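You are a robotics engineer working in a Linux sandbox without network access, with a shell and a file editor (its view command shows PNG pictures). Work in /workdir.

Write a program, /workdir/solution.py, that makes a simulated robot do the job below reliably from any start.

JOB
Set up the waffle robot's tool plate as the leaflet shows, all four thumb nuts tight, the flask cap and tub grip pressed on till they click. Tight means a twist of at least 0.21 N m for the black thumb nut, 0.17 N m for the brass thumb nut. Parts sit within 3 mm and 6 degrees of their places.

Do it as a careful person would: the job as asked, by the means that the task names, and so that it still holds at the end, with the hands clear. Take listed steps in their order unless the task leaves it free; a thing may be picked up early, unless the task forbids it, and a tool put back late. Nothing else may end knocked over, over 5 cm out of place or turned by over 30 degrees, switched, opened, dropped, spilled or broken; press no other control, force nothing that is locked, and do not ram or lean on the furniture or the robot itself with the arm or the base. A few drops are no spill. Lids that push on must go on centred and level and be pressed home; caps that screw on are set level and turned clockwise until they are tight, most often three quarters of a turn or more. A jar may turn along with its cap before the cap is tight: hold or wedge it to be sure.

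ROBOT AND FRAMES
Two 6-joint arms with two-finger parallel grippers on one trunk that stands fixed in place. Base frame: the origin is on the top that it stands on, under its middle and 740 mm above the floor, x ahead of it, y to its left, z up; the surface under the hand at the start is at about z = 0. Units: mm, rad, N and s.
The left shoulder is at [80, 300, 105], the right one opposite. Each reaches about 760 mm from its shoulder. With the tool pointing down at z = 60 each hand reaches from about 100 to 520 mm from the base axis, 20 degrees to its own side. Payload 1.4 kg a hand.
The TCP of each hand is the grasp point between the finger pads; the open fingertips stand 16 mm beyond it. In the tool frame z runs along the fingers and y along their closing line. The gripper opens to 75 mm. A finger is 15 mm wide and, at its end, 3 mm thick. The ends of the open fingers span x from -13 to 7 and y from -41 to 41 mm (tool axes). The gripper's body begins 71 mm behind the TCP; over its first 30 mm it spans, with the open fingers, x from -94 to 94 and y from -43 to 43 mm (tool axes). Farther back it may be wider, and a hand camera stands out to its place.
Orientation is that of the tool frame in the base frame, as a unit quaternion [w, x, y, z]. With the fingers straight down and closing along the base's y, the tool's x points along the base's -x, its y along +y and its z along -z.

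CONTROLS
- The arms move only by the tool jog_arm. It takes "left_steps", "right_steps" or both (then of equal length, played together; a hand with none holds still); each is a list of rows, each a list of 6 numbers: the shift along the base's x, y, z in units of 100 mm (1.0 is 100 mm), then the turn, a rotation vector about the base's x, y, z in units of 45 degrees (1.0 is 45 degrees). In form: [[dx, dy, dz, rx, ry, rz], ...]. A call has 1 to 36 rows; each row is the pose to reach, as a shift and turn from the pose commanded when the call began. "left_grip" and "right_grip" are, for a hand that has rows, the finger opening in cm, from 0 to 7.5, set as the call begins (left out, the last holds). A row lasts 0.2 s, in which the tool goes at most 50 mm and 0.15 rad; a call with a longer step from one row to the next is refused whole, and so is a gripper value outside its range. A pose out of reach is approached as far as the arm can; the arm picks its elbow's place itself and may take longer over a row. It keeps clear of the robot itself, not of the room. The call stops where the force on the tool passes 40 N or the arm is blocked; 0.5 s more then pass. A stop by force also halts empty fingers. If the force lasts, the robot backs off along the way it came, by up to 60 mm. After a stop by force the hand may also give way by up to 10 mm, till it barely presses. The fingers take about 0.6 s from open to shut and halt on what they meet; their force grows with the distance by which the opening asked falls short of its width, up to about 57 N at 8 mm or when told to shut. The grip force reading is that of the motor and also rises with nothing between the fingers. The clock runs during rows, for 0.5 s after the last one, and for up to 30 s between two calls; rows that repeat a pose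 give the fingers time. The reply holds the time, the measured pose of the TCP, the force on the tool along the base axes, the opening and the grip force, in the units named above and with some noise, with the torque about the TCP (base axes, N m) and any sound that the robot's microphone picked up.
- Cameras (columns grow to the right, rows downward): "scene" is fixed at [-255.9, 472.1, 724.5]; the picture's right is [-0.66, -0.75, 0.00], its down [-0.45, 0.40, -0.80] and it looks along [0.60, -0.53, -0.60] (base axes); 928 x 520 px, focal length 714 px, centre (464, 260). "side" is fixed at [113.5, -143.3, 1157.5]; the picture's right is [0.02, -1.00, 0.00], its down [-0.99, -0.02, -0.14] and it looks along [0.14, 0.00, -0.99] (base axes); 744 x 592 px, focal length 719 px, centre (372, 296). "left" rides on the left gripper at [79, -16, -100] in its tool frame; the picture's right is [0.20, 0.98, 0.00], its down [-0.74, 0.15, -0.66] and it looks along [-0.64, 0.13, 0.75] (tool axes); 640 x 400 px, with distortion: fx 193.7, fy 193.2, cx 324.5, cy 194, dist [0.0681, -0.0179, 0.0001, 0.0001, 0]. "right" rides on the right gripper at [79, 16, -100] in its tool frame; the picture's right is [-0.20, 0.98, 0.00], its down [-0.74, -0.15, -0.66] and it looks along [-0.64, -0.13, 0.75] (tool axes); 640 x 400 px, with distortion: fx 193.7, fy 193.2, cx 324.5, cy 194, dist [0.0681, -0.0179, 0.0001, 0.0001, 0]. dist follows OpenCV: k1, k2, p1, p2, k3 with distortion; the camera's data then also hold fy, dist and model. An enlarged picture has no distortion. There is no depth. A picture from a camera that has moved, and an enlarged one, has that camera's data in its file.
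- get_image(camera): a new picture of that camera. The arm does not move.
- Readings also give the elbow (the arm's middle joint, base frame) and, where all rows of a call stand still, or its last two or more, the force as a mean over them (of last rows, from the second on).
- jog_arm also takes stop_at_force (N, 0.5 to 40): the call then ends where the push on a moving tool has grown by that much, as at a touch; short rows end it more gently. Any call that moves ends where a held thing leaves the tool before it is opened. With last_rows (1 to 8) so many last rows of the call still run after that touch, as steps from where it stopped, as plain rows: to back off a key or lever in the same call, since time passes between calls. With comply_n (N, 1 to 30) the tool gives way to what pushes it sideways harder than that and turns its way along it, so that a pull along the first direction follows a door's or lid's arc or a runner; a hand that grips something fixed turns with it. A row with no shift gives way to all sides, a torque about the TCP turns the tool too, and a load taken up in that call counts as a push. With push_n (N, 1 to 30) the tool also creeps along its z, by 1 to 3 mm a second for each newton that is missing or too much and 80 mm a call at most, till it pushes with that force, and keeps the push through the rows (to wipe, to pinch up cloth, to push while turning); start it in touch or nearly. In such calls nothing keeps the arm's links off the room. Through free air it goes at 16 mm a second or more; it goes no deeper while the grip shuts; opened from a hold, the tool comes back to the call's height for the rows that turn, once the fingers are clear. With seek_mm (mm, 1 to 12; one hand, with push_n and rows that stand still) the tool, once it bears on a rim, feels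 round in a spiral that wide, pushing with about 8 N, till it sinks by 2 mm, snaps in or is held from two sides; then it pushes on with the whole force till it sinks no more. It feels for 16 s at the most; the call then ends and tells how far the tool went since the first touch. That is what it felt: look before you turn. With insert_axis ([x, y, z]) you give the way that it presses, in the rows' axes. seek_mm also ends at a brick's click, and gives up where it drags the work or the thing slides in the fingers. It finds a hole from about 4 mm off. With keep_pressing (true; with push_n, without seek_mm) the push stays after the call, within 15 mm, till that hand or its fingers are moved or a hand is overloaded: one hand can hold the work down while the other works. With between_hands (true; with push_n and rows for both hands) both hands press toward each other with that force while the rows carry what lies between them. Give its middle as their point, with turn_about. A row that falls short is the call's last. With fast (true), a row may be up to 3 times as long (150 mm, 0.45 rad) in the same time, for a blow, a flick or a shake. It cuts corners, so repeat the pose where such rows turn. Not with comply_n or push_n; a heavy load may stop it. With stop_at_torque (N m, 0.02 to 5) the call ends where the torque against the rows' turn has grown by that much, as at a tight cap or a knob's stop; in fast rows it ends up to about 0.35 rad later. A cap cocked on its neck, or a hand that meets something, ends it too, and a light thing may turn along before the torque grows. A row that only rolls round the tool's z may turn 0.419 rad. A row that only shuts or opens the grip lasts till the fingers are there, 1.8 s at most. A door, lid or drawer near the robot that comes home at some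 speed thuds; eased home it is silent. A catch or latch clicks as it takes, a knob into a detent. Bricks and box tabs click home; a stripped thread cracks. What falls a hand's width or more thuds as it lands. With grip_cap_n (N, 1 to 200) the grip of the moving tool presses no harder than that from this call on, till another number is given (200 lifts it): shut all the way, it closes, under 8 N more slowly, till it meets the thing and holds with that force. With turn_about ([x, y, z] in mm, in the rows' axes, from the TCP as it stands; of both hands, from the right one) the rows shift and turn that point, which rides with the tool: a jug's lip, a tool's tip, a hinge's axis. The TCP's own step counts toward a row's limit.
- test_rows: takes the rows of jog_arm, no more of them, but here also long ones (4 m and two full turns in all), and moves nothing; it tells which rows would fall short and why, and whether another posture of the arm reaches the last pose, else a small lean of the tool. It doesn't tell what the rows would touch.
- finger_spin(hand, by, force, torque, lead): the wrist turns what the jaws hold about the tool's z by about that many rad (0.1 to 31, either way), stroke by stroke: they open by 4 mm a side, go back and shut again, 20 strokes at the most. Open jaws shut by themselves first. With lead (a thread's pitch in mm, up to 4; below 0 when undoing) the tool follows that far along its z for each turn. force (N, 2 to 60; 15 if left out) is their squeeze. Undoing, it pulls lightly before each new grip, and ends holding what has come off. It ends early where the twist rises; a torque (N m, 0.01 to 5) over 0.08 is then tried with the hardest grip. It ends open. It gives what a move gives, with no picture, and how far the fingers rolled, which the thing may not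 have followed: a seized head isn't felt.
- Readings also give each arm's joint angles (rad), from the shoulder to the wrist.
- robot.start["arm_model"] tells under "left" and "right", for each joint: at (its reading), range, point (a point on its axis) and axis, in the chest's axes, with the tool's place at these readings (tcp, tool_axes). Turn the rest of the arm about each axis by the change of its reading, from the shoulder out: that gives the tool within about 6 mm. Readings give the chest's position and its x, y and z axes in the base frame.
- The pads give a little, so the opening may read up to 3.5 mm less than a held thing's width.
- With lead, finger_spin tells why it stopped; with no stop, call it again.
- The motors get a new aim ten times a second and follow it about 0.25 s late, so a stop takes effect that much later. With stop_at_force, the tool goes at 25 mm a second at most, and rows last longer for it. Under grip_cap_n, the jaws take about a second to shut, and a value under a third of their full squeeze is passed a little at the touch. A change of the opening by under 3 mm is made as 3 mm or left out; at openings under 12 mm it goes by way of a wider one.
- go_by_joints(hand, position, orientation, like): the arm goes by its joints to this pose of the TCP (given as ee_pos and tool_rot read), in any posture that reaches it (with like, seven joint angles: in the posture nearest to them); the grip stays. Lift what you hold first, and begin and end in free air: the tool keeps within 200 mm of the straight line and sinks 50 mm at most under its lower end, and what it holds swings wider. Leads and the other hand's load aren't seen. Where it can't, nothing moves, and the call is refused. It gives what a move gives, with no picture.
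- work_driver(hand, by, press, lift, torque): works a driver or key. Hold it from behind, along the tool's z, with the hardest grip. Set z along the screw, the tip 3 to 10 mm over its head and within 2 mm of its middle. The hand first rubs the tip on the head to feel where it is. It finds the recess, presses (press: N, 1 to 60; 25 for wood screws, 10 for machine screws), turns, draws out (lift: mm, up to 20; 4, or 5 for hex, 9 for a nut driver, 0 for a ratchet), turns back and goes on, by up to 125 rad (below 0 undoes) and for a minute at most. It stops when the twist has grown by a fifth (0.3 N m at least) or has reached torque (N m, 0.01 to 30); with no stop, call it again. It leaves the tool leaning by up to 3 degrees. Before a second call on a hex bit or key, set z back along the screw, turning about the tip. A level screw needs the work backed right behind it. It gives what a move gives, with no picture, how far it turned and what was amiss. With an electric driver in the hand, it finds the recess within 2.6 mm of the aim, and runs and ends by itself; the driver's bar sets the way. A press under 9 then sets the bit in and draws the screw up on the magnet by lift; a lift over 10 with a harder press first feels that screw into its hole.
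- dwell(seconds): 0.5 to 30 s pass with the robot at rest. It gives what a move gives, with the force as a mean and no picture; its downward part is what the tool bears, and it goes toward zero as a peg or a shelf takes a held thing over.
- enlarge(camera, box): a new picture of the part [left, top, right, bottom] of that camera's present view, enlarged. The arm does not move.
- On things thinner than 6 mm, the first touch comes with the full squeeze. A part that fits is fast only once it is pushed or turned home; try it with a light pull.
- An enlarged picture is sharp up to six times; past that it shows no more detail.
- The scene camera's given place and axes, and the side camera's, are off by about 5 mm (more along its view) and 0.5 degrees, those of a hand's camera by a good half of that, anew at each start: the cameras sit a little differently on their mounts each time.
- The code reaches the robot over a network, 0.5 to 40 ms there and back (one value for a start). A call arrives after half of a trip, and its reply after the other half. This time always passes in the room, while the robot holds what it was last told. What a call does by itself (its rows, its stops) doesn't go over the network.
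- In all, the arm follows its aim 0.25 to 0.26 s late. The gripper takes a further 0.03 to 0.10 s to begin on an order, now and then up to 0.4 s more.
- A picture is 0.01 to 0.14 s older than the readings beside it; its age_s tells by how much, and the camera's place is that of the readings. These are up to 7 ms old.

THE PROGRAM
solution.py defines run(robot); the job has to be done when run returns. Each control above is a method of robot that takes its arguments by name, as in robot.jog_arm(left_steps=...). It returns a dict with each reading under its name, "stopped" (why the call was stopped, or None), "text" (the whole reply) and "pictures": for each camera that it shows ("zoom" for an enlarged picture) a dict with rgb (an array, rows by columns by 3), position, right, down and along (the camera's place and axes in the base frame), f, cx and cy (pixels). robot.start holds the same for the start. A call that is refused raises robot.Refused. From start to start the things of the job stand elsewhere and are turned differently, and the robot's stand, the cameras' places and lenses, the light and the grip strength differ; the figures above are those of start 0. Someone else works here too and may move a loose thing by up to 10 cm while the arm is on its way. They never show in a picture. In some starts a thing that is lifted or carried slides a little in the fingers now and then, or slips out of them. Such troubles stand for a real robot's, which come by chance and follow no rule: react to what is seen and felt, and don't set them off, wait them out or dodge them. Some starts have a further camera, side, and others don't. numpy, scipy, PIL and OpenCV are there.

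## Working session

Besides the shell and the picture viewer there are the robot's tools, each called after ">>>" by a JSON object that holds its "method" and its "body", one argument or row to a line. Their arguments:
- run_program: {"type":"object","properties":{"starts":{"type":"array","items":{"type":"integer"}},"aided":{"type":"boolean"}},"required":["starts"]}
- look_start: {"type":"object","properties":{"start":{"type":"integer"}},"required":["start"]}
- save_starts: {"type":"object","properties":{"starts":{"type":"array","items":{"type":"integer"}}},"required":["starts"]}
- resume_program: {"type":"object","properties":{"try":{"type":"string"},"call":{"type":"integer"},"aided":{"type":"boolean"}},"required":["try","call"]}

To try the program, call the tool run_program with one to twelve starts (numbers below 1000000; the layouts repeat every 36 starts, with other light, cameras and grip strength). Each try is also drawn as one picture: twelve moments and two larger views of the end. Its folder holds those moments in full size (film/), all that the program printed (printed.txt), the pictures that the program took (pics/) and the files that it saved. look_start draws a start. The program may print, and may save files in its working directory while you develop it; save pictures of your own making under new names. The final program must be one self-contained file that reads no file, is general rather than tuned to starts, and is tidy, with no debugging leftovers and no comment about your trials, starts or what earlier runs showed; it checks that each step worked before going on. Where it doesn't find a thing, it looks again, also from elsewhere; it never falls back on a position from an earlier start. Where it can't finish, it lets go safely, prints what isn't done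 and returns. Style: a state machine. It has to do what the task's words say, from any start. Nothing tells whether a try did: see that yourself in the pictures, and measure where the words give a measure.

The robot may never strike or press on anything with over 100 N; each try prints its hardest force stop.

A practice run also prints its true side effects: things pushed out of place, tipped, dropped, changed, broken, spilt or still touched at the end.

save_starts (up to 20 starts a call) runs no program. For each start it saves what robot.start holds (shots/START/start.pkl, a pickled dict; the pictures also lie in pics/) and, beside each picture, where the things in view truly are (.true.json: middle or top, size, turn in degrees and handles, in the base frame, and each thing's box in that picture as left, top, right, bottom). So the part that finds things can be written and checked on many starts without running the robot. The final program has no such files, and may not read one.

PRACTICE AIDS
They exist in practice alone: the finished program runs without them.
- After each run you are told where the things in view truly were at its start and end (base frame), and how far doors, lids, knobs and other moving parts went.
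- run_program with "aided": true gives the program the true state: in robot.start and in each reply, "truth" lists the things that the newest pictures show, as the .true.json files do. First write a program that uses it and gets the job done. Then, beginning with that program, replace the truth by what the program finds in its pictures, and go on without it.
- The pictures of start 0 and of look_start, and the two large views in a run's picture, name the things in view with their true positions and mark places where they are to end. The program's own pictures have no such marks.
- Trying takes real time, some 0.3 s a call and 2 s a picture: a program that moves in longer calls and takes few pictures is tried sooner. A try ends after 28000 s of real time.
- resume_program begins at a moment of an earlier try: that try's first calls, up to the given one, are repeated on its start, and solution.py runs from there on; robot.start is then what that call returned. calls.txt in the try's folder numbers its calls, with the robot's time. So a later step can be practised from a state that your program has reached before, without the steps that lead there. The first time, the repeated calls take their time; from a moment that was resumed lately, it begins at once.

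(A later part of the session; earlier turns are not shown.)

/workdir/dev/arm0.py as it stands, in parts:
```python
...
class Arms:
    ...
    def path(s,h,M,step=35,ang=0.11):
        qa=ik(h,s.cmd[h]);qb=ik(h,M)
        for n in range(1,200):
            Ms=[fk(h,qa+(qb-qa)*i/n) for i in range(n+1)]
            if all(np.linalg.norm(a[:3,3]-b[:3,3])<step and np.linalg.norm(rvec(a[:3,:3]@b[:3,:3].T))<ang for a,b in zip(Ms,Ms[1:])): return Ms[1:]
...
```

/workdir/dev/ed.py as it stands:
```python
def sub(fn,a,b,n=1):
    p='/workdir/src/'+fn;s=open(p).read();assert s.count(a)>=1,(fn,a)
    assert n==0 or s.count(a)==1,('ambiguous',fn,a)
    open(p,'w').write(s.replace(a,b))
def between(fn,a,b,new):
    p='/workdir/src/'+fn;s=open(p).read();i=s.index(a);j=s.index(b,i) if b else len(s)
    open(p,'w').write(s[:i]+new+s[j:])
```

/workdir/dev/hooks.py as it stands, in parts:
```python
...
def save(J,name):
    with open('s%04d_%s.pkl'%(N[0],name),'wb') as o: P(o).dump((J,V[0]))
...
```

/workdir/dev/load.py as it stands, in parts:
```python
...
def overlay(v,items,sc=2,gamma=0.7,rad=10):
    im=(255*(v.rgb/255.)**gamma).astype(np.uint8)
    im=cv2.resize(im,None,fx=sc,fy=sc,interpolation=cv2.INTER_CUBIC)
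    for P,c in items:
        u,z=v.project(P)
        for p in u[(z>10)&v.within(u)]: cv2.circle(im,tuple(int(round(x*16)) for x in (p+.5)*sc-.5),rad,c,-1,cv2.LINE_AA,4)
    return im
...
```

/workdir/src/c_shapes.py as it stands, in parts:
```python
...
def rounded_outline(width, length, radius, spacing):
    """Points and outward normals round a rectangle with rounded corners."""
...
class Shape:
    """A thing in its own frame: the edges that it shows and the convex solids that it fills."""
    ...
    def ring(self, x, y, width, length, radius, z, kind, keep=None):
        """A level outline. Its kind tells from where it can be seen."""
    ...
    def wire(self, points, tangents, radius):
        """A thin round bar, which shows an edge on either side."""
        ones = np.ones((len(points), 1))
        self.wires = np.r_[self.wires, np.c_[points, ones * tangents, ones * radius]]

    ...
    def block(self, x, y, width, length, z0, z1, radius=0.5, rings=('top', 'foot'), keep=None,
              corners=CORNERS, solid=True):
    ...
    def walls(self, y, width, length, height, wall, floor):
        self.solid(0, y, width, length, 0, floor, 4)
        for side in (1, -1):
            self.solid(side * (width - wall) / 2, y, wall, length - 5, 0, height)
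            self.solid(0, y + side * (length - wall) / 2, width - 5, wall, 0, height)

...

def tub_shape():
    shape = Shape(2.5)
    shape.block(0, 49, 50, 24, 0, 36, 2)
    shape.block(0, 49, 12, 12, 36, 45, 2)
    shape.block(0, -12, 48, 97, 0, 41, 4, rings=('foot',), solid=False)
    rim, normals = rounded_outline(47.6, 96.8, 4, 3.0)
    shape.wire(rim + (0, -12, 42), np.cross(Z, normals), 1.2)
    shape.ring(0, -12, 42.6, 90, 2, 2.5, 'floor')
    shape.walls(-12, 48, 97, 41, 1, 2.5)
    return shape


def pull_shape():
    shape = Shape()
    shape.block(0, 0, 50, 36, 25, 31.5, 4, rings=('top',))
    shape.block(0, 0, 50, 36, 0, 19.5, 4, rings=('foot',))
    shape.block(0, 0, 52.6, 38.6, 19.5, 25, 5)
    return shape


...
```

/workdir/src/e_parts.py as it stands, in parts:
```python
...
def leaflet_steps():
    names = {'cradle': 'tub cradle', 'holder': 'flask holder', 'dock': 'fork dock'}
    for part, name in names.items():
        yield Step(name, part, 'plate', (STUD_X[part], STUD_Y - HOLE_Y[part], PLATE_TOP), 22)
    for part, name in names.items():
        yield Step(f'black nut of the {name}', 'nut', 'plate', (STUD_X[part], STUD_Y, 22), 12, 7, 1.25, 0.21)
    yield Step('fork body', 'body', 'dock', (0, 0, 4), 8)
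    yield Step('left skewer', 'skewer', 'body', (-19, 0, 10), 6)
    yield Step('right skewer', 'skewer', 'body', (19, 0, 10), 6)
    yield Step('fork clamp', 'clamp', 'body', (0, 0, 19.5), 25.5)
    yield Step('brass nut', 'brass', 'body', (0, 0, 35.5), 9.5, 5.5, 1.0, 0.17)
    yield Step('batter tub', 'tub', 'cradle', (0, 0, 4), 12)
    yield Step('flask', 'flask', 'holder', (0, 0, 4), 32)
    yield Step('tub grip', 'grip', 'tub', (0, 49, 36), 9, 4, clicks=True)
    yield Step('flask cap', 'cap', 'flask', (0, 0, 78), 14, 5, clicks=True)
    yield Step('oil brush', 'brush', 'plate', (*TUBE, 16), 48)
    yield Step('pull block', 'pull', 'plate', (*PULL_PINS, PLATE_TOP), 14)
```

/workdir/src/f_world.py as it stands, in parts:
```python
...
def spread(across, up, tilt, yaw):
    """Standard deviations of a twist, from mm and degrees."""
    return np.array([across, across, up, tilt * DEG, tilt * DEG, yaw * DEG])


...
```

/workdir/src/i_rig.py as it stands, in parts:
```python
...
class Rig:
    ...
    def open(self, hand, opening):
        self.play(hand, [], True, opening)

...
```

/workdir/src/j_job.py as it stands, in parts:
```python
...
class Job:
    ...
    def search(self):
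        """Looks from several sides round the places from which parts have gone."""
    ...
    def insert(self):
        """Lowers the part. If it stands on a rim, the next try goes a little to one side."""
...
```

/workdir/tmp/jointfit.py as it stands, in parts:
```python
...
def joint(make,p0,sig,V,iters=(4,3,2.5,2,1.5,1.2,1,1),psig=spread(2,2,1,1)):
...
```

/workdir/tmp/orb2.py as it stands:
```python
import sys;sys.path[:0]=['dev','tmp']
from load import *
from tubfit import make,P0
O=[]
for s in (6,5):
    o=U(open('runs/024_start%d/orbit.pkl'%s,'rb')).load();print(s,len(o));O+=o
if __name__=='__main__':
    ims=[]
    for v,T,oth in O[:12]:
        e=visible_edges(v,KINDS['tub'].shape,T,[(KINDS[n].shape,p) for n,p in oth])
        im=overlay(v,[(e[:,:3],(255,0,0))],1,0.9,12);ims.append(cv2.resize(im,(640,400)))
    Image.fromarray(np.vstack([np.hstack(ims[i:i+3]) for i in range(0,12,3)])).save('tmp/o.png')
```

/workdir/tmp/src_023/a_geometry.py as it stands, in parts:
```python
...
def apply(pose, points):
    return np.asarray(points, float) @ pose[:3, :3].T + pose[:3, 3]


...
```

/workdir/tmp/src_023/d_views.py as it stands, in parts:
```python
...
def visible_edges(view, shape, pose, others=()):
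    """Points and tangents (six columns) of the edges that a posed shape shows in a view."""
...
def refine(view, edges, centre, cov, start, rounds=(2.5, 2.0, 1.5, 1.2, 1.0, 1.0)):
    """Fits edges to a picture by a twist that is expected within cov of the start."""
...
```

View /workdir/tmp/o.png

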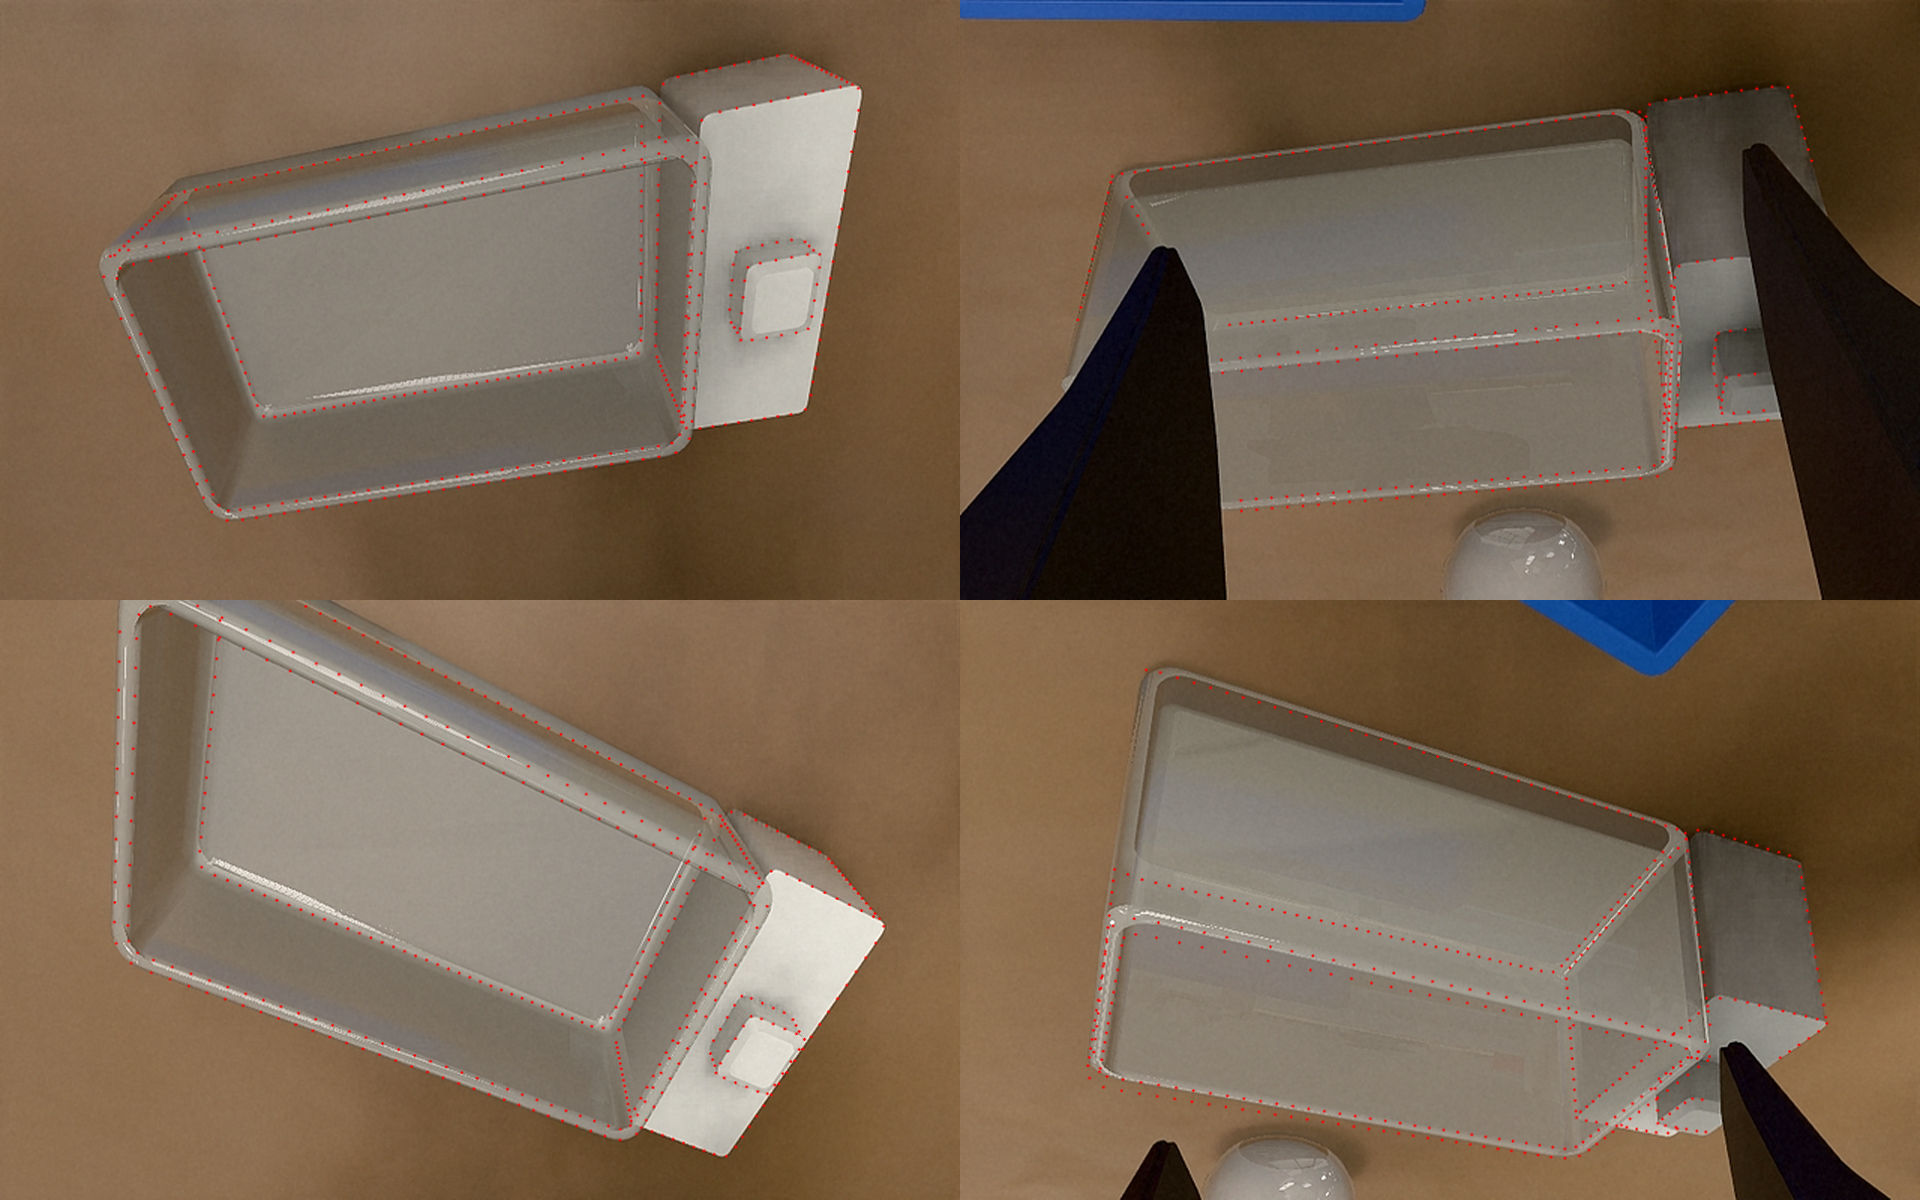

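```bash
cd /workdir; cat > tmp/x0.py <<'E'
from orb2 import *
ims=[]
for i,box in ((3,(50,90,370,290)),(8,(70,30,390,230)),(3,(300,20,620,220)),(5,(330,30,650,230))):
    v=O[i][0];sx=v.size[0]/640;x0,y0,x1,y1=[int(b*sx) for b in box]
    im=v.rgb[y0:y1,x0:x1].astype(float);im=np.clip((im-60)*2.0,0,255).astype(np.uint8)
    ims.append(cv2.resize(im,(960,600),interpolation=cv2.INTER_CUBIC));print(v.size,v.focal)
Image.fromarray(np.vstack([np.hstack(ims[:2]),np.hstack(ims[2:])])).save('tmp/o.png')
E
python3 tmp/x0.py
```

```text
6 26
5 15
[640 397] 504.4
[640 397] 660.6
[640 397] 504.4
[640 397] 688.2
```

View /workdir/tmp/o.png

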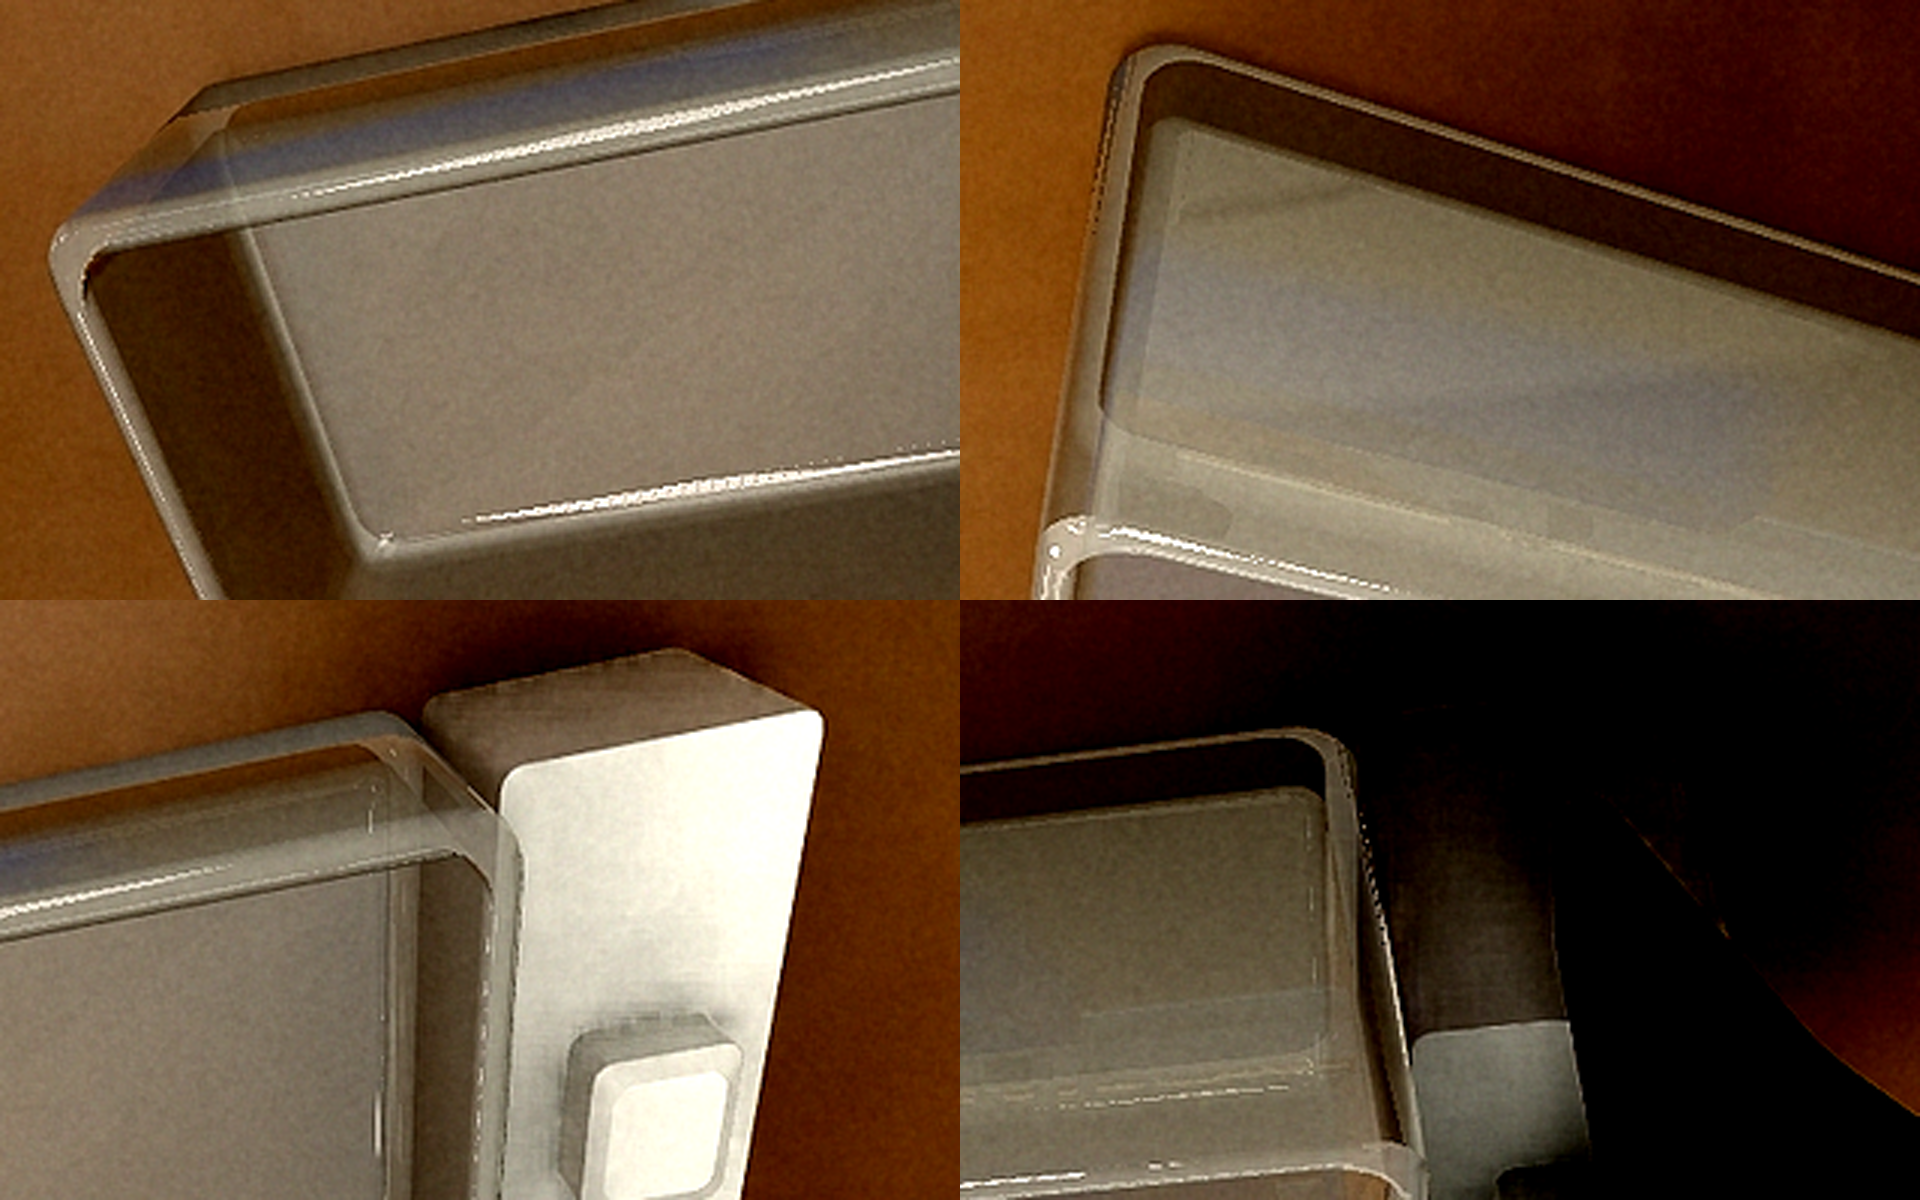

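```bash
cd /workdir; cat > tmp/tubfit3.py <<'E'
from jointfit import *
from orb2 import O
def make(p):
    w,l,y,r,h,rho,fw,fl,fy,fz,ow,ol,oy,bw,bnear,bh,th,tw,ty,tt,iw,il,oz=p
    s=Shape(2.5)
    s.block(0,(bnear+61)/2,bw,61-bnear,0,bh,2)
    s.block(0,ty,tw,tw,bh,th,2);s.ring(0,ty,tt,tt,1,th+1.3,'mark')
    s.block(0,oy,ow,ol,oz,43,4,rings=('foot',),solid=False)
    s.ring(0,oy,iw,il,3,0.5,'foot')
    rim,n=rounded_outline(w,l,r,3.0);s.wire(rim+(0,y,h),np.cross(Z,n),rho)
    s.ring(0,fy,fw,fl,2,fz,'floor');s.walls(-12,45.5,93.5,43,0.2,1.5);return s
P0=np.array([47.6,95.8,-12,3.6,45,1.1,45,91.6,-12.3,2,49.5,97.5,-12,50,37,35.6,44.2,12,49.6,9.4,46.5,95,0.5])
if __name__=='__main__':
    V=[[v,T,[(KINDS[n].shape,p) for n,p in oth]] for v,T,oth in O]
    print('w,l,y,r,h,rho,fw,fl,fy,fz,ow,ol,oy,bw,bnear,bh,th,tw,ty,tt,iw,il,oz')
    sig=np.ones(len(P0))*1.0;sig[13]=0.01;p=P0
    for rep in range(2):
        sh=make(p)
        for x,o in zip(V,O):
            v,T,oth=x;T=o[1];cov=np.diag(spread(1.5,1.5,0.5,0.6)**2);m=apply(T,sh.middle);e=visible_edges(v,sh,T,oth)
            fit=refine(v,e,m,cov,search(v,e,m,cov),(1.5,1.2,1,1));x[1]=fit.motion@T
        p=joint(make,p,sig,V,iters=(1.5,1.5,1.2,1,1,1,1),psig=spread(1.5,1.5,0.5,0.6))
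    pickle.dump((p,[x[1] for x in V]),open('tmp/tubp.pkl','wb'))
    ims=[overlay(v,[(visible_edges(v,make(p),T,o)[:,:3],(255,0,0))],1.5,0.9,12) for v,T,o in [V[i] for i in (3,5,6,8)]]
    ims=[cv2.resize(i,(960,600)) for i in ims]
    Image.fromarray(np.vstack([np.hstack(ims[:2]),np.hstack(ims[2:])])).save('tmp/o.png')
E
cd /workdir; time python3 tmp/tubfit3.py | sed -n '1,2p;8,9p;15,17p'
```

```text
6 26
5 15
0.805 [47.06 95.08 -12.05 3.19 45.26 1.02 45.74 91.33 -12.28 2.02 49.81 97.28 -12.19 50.00 37.04 35.68 44.43 12.05 49.97 9.04 45.80 93.56 1.56]
0.807 [47.06 95.04 -12.06 3.16 45.30 1.01 45.79 91.32 -12.28 2.07 49.83 97.26 -12.21 50.00 37.04 35.73 44.48 12.05 49.98 9.04 45.73 93.45 1.63]
0.816 [46.94 94.86 -12.02 3.13 45.42 0.98 45.70 90.77 -12.22 2.68 49.83 97.16 -12.21 50.01 37.03 35.89 44.64 12.05 49.97 9.03 45.54 93.16 1.81]
0.815 [46.94 94.87 -12.03 3.14 45.43 0.98 45.62 90.68 -12.20 2.82 49.83 97.17 -12.20 50.01 37.02 35.90 44.65 12.05 49.97 9.03 45.52 93.15 1.82]
0.815 [46.94 94.87 -12.03 3.15 45.43 0.98 45.55 90.61 -12.19 2.94 49.83 97.17 -12.21 50.01 37.02 35.91 44.66 12.05 49.97 9.03 45.51 93.13 1.83]
real	0m33.479s
user	0m32.767s
sys	0m0.812s
```

View /workdir/tmp/o.png

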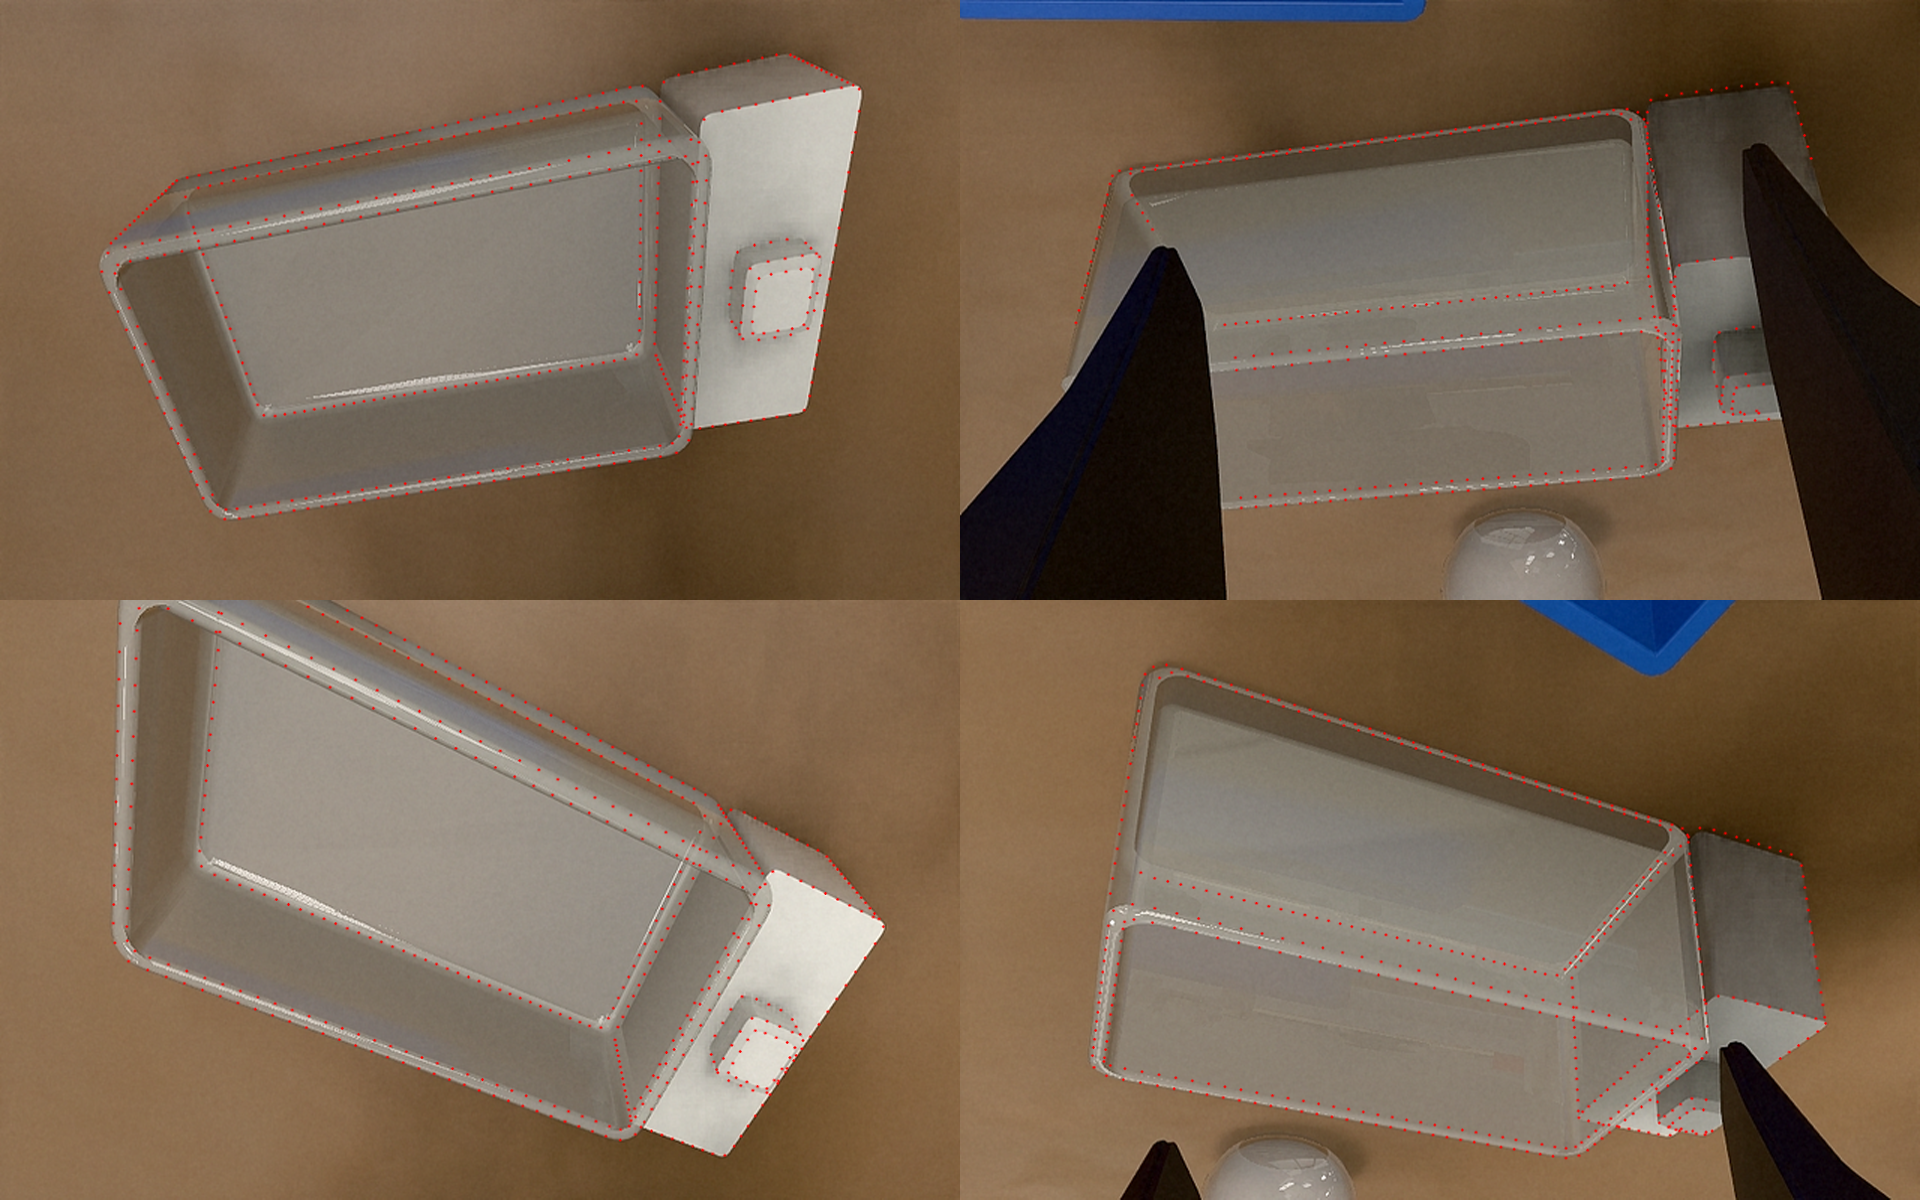

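```bash
cd /workdir; cat > tmp/e.py <<'E'
import sys;sys.path.insert(0,'dev')
from ed import *
between('c_shapes.py','def tub_shape','def pull_shape','''def tub_shape():
    shape = Shape(2.5)
    shape.block(0, 49, 50, 24, 0, 36, 2)
    shape.block(0, 50, 12, 12, 36, 44.6, 2)
    shape.ring(0, 50, 9, 9, 1, 46, 'mark')
    shape.block(0, -12.2, 49.8, 97.2, 1.8, 43, 4, rings=('foot',), solid=False)
    shape.ring(0, -12.2, 45.5, 93.1, 3, 0.5, 'foot')
    shape.ring(0, -12.2, 45.6, 90.6, 2, 2.9, 'floor')
    rim, normals = rounded_outline(47, 94.9, 3.1, 3.0)
    shape.wire(rim + (0, -12, 45.3), np.cross(Z, normals), 1.0)
    shape.walls(-12, 45.5, 93.5, 44, 0.2, 1.5)
    return shape


''')
sub('e_parts.py',"(0, 49, 36), 9, 4","(0, 50, 36), 10, 4")
E
python3 tmp/e.py; echo '{"keep":0,"skip":["nut","fork","skewer"]}' > dev/cfg.json; cat tmp/t.py | head -30; grep -h -i -E '"(name|label)"' shots/0/pics/*side*.true.json | head -30; ls shots | tr '\n' ' '
```

```text
import sys; sys.path.insert(0,'/workdir/dev')
from data import *
from g_finder import *
noside=int(sys.argv[1])
for st in map(int,sys.argv[2:]):
    L=load(st);t=time.time()
    F=[e for e in L if e['cam'] not in SIDES];H={h:[e for e in L if e['cam']==h] for h in SIDES}
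    L=[e for e in F if not(noside and e['cam']=='side')]+[H['left'][i] for i in (3,2,1,0)]+[H['right'][i] for i in (1,2,3,0)]
    w=newworld(L);tr=truth(st);hist=[]
    def bad():
        B=[b for b in w.found() if not(b.kind.fixed or b.kind.name=='grip')]
        if len(B)<3: return ''
        T=[min((M for n,M in tr if n==b.kind.name),key=lambda M:norm((M-b.local)[:2,3]),default=b.local) for b in B]
        p=np.array([b.local[0,3]+1j*b.local[1,3] for b in B]);q=np.array([M[0,3]+1j*M[1,3] for M in T]);ok=abs(p-q)<60
        if ok.sum()<2: return 'ALLBAD'
        r=np.vdot(p[ok]-p[ok].mean(),q[ok]-q[ok].mean());e=abs((p-p[ok].mean())*r/abs(r)+q[ok].mean()-q)
        return '(%.1f)'%np.median(e)+''.join('!%s%d'%(b.kind.name,x) for b,x,M in zip(B,e,T) if x>6 or np.cos((heading(M)-heading(b.local))*b.kind.folds)<.98)
    for e in L:
        v=mkview(w,e);scan(w,v,1.4);hist.append('%d%s'%(len(w.missing()),bad()))
    g=w.named('grip')[0].local
    print(st,round(time.time()-t),' '.join(hist),'missing',[b.kind.name for b in w.missing()],'grip',None if g is None else apply(g,(0,0,13.5)).round(),flush=True)
{"time_s": 0.0, "things": [{"name": "fork dock", "centre": [314.0, 127.0, 6.0], "size": [70.0, 109.0, 12.0], "yaw": 166.0, "tilt": 0, "foot_top_z": [0.0, 12.0], "box": [174, 249, 247, 298]}, {"name": "flask holder", "centre": [141.0, -54.0, 18.0], "size": [58.0, 113.0, 36.0], "yaw": -163.0, "tilt": 0, "foot_top_z": [0.0, 36.0], "box": [279, 350, 354, 397]}, {"name": "tub cradle", "centre": [271.0, -405.0, 8.0], "size": [58.0, 185.0, 16.0], "yaw": 98.0, "tilt": 0, "foot_top_z": [0.0, 16.0], "box": [516, 297, 563, 358]}, {"name": "fork body", "centre": [505.0, -20.0, 23.0], "size": [60.0, 44.0, 45.0], "yaw": 155.0, "tilt": 0, "foot_top_z": [0.0, 45.0], "box": [282, 135, 322,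 180]}, {"name": "fork skewer", "centre": [426.0, 231.0, 6.0], "size": [12.0, 124.0, 12.0], "yaw": -14.0, "tilt": 0, "foot_top_z": [0.0, 12.0], "box": [113, 191, 187, 215]}, {"name": "fork skewer", "centre": [514.0, 221.0, 6.0], "size": [12.0, 124.0, 12.0], "yaw": -39.0, "tilt": 0, "foot_top_z": [0.0, 12.0], "box": [131, 127, 189, 177]}, {"name": "fork clamp", "centre": [475.0, 112.0, 8.0], "size": [60.0, 36.0, 16.0], "yaw": -95.0, "tilt": 0, "foot_top_z": [0.0, 16.0], "box": [202, 160, 243, 187]}, {"name": "small flask", "centre": [545.0, -540.0, 46.0], "size": [49.0, 49.0, 92.0], "yaw": 49.0, "tilt": 0, "foot_top_z": [0.0, 92.0], "box": [602, 115, 640, 153]}, {"name": "small batter tub", "centre": [212.0, -540.0, 23.0], "size": [50.0, 122.0, 46.0], "yaw": -19.0, "tilt": 0, "foot_top_z": [0.0, 46.0], "box": [579, 310, 671, 367]}, {"name": "corded pull block", "centre": [476.0, -190.0, 16.0], "size": [50.0, 36.0, 32.0], "yaw": -13.0, "tilt": 0, "foot_top_z": [0.0, 32.0], "box": [390, 156, 419, 194]}, {"name": "oil brush", "centre": [542.0, -457.0, 36.0], "size": [30.0, 30.0, 72.0], "yaw": -129.0, "tilt": 0, "foot_top_z": [0.0, 72.0], "box": [559, 118, 585, 146]}, {"name": "black thumb nut", "centre": [479.0, 48.0, 8.0], "size": [28.0, 28.0, 16.0], "yaw": -101.0, "tilt": 0, "foot_top_z": [0.0, 16.0], "box": [252, 163, 270, 181]}, {"name": "black thumb nut", "centre": [216.0, 111.0, 8.0], "size": [28.0, 28.0, 16.0], "yaw": 154.0, "tilt": 0, "foot_top_z": [0.0, 16.0], "box": [204, 320, 224, 338]}, {"name": "black thumb nut", "centre": [158.0, -241.0, 8.0], "size": [28.0, 28.0, 16.0], "yaw": -20.0, "tilt": 0, "foot_top_z": [0.0, 16.0], "box": [424, 361, 443, 379]}, {"name": "brass thumb nut", "centre": [507.0, -111.0, 8.0], "size": [24.0, 24.0, 16.0], "yaw": -60.0, "tilt": 0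, "foot_top_z": [0.0, 16.0], "box": [349, 149, 364, 165]}, {"name": "flask cap", "centre": [437.0, -118.0, 9.0], "size": [29.0, 29.0, 18.0], "yaw": -78.0, "tilt": 0, "foot_top_z": [0.0, 19.0], "box": [351, 188, 369, 208]}]}
0 1 10 11 12 13 14 15 16 17 18 19 2 3 4 5 6 7 8 9 
```

>>> {"method": "run_program", "body": {
  "starts": [0,3,5,6]
}}

```text
start 0: the program ran to its end; ended at 475 s after 418 calls; force stops 1, the hardest at 41 N; side effects: tub grip is still touched; picture: runs/025_start0/film.png
truly, at the start (base frame, mm): fork dock middle [314.0, 127.0, 6.0], turned 166.0 degrees; flask holder middle [141.0, -54.0, 18.0], turned -163.0 degrees; tub cradle middle [271.0, -405.0, 8.0], turned 98.0 degrees; fork body middle [505.0, -20.0, 23.0], turned 155.0 degrees; fork skewer middle [426.0, 231.0, 6.0], turned -14.0 degrees; fork skewer middle [514.0, 221.0, 6.0], turned -39.0 degrees; fork clamp middle [475.0, 112.0, 8.0], turned -95.0 degrees; small flask middle [545.0, -540.0, 46.0], turned 49.0 degrees; small batter tub middle [212.0, -540.0, 23.0], turned -19.0 degrees; corded pull block middle [476.0, -190.0, 16.0], turned -13.0 degrees; oil brush middle [542.0, -457.0, 36.0], turned -129.0 degrees; black thumb nut middle [479.0, 48.0, 8.0], turned -101.0 degrees; black thumb nut middle [216.0, 111.0, 8.0], turned 154.0 degrees; black thumb nut middle [158.0, -241.0, 8.0], turned -20.0 degrees; brass thumb nut middle [507.0, -111.0, 8.0], turned -60.0 degrees; flask cap middle [437.0, -118.0, 9.0], turned -78.0 degrees
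truly, at the end (base frame, mm): fork dock middle [314.0, 127.0, 6.0], turned 166.0 degrees; flask holder middle [278.0, -115.0, 30.0], turned -91.0 degrees; tub cradle middle [314.0, -200.0, 20.0], turned -90.0 degrees; fork body middle [505.0, -20.0, 23.0], turned 155.0 degrees; fork skewer middle [426.0, 231.0, 6.0], turned -14.0 degrees; fork skewer middle [514.0, 221.0, 6.0], turned -39.0 degrees; fork clamp middle [475.0, 112.0, 8.0], turned -95.0 degrees; small flask middle [306.0, -116.0, 62.0], turned 120.0 degrees; small batter tub middle [365.0, -111.0, 71.0], turned -16.0 degrees; corded pull block middle [476.0, -190.0, 16.0], turned -13.0 degrees; oil brush middle [542.0, -457.0, 36.0], turned -129.0 degrees; black thumb nut middle [479.0, 48.0, 8.0], turned -101.0 degrees; black thumb nut middle [216.0, 111.0, 8.0], turned 154.0 degrees; black thumb nut middle [158.0, -241.0, 8.0], turned -20.0 degrees; brass thumb nut middle [507.0, -111.0, 8.0], turned -60.0 degrees; flask cap middle [437.0, -118.0, 9.0], turned -78.0 degrees
Not done: tub grip, flask cap, oil brush, pull block
real 580 cpu 66 MB 308

start 3: the program ran to its end; ended at 524 s after 462 calls; force stops 0; side effects: none; picture: runs/025_start3/film.png
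truly, at the start (base frame, mm): fork dock middle [220.0, 61.0, 6.0], turned -52.0 degrees; flask holder middle [401.0, 70.0, 18.0], turned 50.0 degrees; tub cradle middle [294.0, -371.0, 8.0], turned -101.0 degrees; fork body middle [236.0, 192.0, 23.0], turned -65.0 degrees; fork skewer middle [491.0, 171.0, 6.0], turned -84.0 degrees; fork skewer middle [228.0, 362.0, 6.0], turned -14.0 degrees; fork clamp middle [377.0, 239.0, 8.0], turned 94.0 degrees; small flask middle [444.0, -579.0, 46.0], turned -15.0 degrees; small batter tub middle [234.0, -464.0, 23.0], turned -88.0 degrees; corded pull block middle [404.0, -483.0, 16.0], turned 0.0 degrees; oil brush middle [239.0, -568.0, 36.0], turned 76.0 degrees; black thumb nut middle [538.0, -17.0, 8.0], turned 177.0 degrees; black thumb nut middle [497.0, -224.0, 8.0], turned 151.0 degrees; black thumb nut middle [431.0, -82.0, 8.0], turned -126.0 degrees; brass thumb nut middle [543.0, -85.0, 8.0], turned 127.0 degrees; flask cap middle [434.0, -144.0, 9.0], turned -103.0 degrees
truly, at the end (base frame, mm): fork dock middle [220.0, 61.0, 6.0], turned -52.0 degrees; flask holder middle [278.0, -115.0, 30.0], turned -90.0 degrees; tub cradle middle [315.0, -200.0, 20.0], turned -90.0 degrees; fork body middle [236.0, 192.0, 23.0], turned -65.0 degrees; fork skewer middle [491.0, 171.0, 6.0], turned -84.0 degrees; fork skewer middle [228.0, 362.0, 6.0], turned -14.0 degrees; fork clamp middle [377.0, 239.0, 8.0], turned 94.0 degrees; small flask middle [305.0, -115.0, 62.0], turned -74.0 degrees; small batter tub middle [356.0, -80.0, 77.0], turned -16.0 degrees; corded pull block middle [404.0, -483.0, 16.0], turned 0.0 degrees; oil brush middle [239.0, -568.0, 36.0], turned 76.0 degrees; black thumb nut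 middle [538.0, -17.0, 8.0], turned 177.0 degrees; black thumb nut middle [497.0, -224.0, 8.0], turned 151.0 degrees; black thumb nut middle [431.0, -82.0, 8.0], turned -126.0 degrees; brass thumb nut middle [543.0, -85.0, 8.0], turned 127.0 degrees; flask cap middle [434.0, -144.0, 9.0], turned -103.0 degrees
Not done: tub grip, flask cap, oil brush, pull block
real 632 cpu 95 MB 507

start 5: the program ran to its end; ended at 661 s after 662 calls; force stops 0; side effects: none; picture: runs/025_start5/film.png
truly, at the start (base frame, mm): fork dock middle [268.0, 108.0, 6.0], turned 99.0 degrees; flask holder middle [420.0, 73.0, 18.0], turned -60.0 degrees; tub cradle middle [207.0, -397.0, 8.0], turned -89.0 degrees; fork body middle [242.0, 208.0, 23.0], turned -24.0 degrees; fork skewer middle [517.0, 196.0, 6.0], turned -74.0 degrees; fork skewer middle [219.0, 302.0, 6.0], turned 54.0 degrees; fork clamp middle [453.0, 309.0, 8.0], turned 15.0 degrees; small flask middle [592.0, -467.0, 46.0], turned -80.0 degrees; small batter tub middle [197.0, -511.0, 23.0], turned -101.0 degrees; corded pull block middle [389.0, -394.0, 16.0], turned 131.0 degrees; oil brush middle [473.0, -555.0, 36.0], turned -79.0 degrees; black thumb nut middle [483.0, -177.0, 8.0], turned -155.0 degrees; black thumb nut middle [192.0, -55.0, 8.0], turned 79.0 degrees; black thumb nut middle [516.0, -56.0, 8.0], turned -64.0 degrees; brass thumb nut middle [466.0, -291.0, 8.0], turned -12.0 degrees; flask cap middle [138.0, -138.0, 9.0], turned 47.0 degrees
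truly, at the end (base frame, mm): fork dock middle [268.0, 108.0, 6.0], turned 99.0 degrees; flask holder middle [278.0, -114.0, 30.0], turned -89.0 degrees; tub cradle middle [314.0, -200.0, 20.0], turned -90.0 degrees; fork body middle [242.0, 208.0, 23.0], turned -24.0 degrees; fork skewer middle [517.0, 196.0, 6.0], turned -74.0 degrees; fork skewer middle [219.0, 302.0, 6.0], turned 54.0 degrees; fork clamp middle [453.0, 309.0, 8.0], turned 15.0 degrees; small flask middle [294.0, -128.0, 57.0], turned -65.0 degrees; small batter tub middle [113.0, -563.0, 25.0], turned 156.0 degrees; corded pull block middle [389.0, -394.0, 16.0], turned 131.0 degrees; oil brush middle [473.0, -555.0, 36.0], turned -79.0 degrees; black thumb nut middle [483.0, -177.0, 8.0], turned -155.0 degrees; black thumb nut middle [192.0, -55.0, 8.0], turned 79.0 degrees; black thumb nut middle [516.0, -56.0, 8.0], turned -64.0 degrees; brass thumb nut middle [466.0, -291.0, 8.0], turned -12.0 degrees; flask cap middle [138.0, -138.0, 9.0], turned 47.0 degrees
Not done: tub grip, flask cap, oil brush, pull block
real 832 cpu 108 MB 410

start 6: the program ran to its end; ended at 298 s after 251 calls; force stops 1, the hardest at 57 N; side effects: small tub is still touched; tub grip is still touched; picture: runs/025_start6/film.png
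truly, at the start (base frame, mm): fork dock middle [144.0, 447.0, 6.0], turned -61.0 degrees; flask holder middle [374.0, 295.0, 18.0], turned -99.0 degrees; tub cradle middle [188.0, -171.0, 8.0], turned -91.0 degrees; fork body middle [246.0, 315.0, 23.0], turned -111.0 degrees; fork skewer middle [477.0, 19.0, 6.0], turned -175.0 degrees; fork skewer middle [399.0, 397.0, 6.0], turned -91.0 degrees; fork clamp middle [525.0, 453.0, 8.0], turned -28.0 degrees; small flask middle [305.0, -401.0, 46.0], turned -87.0 degrees; small batter tub middle [284.0, -260.0, 23.0], turned -81.0 degrees; corded pull block middle [363.0, -168.0, 16.0], turned -152.0 degrees; oil brush middle [425.0, -137.0, 36.0], turned -177.0 degrees; black thumb nut middle [251.0, 518.0, 8.0], turned -35.0 degrees; black thumb nut middle [181.0, 69.0, 8.0], turned -6.0 degrees; black thumb nut middle [524.0, 241.0, 8.0], turned 42.0 degrees; brass thumb nut middle [477.0, -205.0, 8.0], turned -40.0 degrees; flask cap middle [492.0, 189.0, 9.0], turned 4.0 degrees
truly, at the end (base frame, mm): fork dock middle [144.0, 447.0, 6.0], turned -61.0 degrees; flask holder middle [279.0, 85.0, 30.0], turned -90.0 degrees; tub cradle middle [315.0, 0.0, 20.0], turned -90.0 degrees; fork body middle [246.0, 315.0, 23.0], turned -111.0 degrees; fork skewer middle [477.0, 19.0, 6.0], turned -175.0 degrees; fork skewer middle [399.0, 397.0, 6.0], turned -91.0 degrees; fork clamp middle [525.0, 453.0, 8.0], turned -28.0 degrees; small flask middle [307.0, 86.0, 62.0], turned 152.0 degrees; small batter tub middle [256.0, -115.0, 51.0], turned 1.0 degrees; corded pull block middle [363.0, -168.0, 16.0], turned -152.0 degrees; oil brush middle [425.0, -137.0, 36.0], turned -177.0 degrees; black thumb nut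 middle [251.0, 518.0, 8.0], turned -35.0 degrees; black thumb nut middle [181.0, 69.0, 8.0], turned -6.0 degrees; black thumb nut middle [524.0, 241.0, 8.0], turned 42.0 degrees; brass thumb nut middle [477.0, -205.0, 8.0], turned -40.0 degrees; flask cap middle [492.0, 189.0, 9.0], turned 4.0 degrees
Not done: tub grip, flask cap, oil brush, pull block
real 359 cpu 54 MB 328
```

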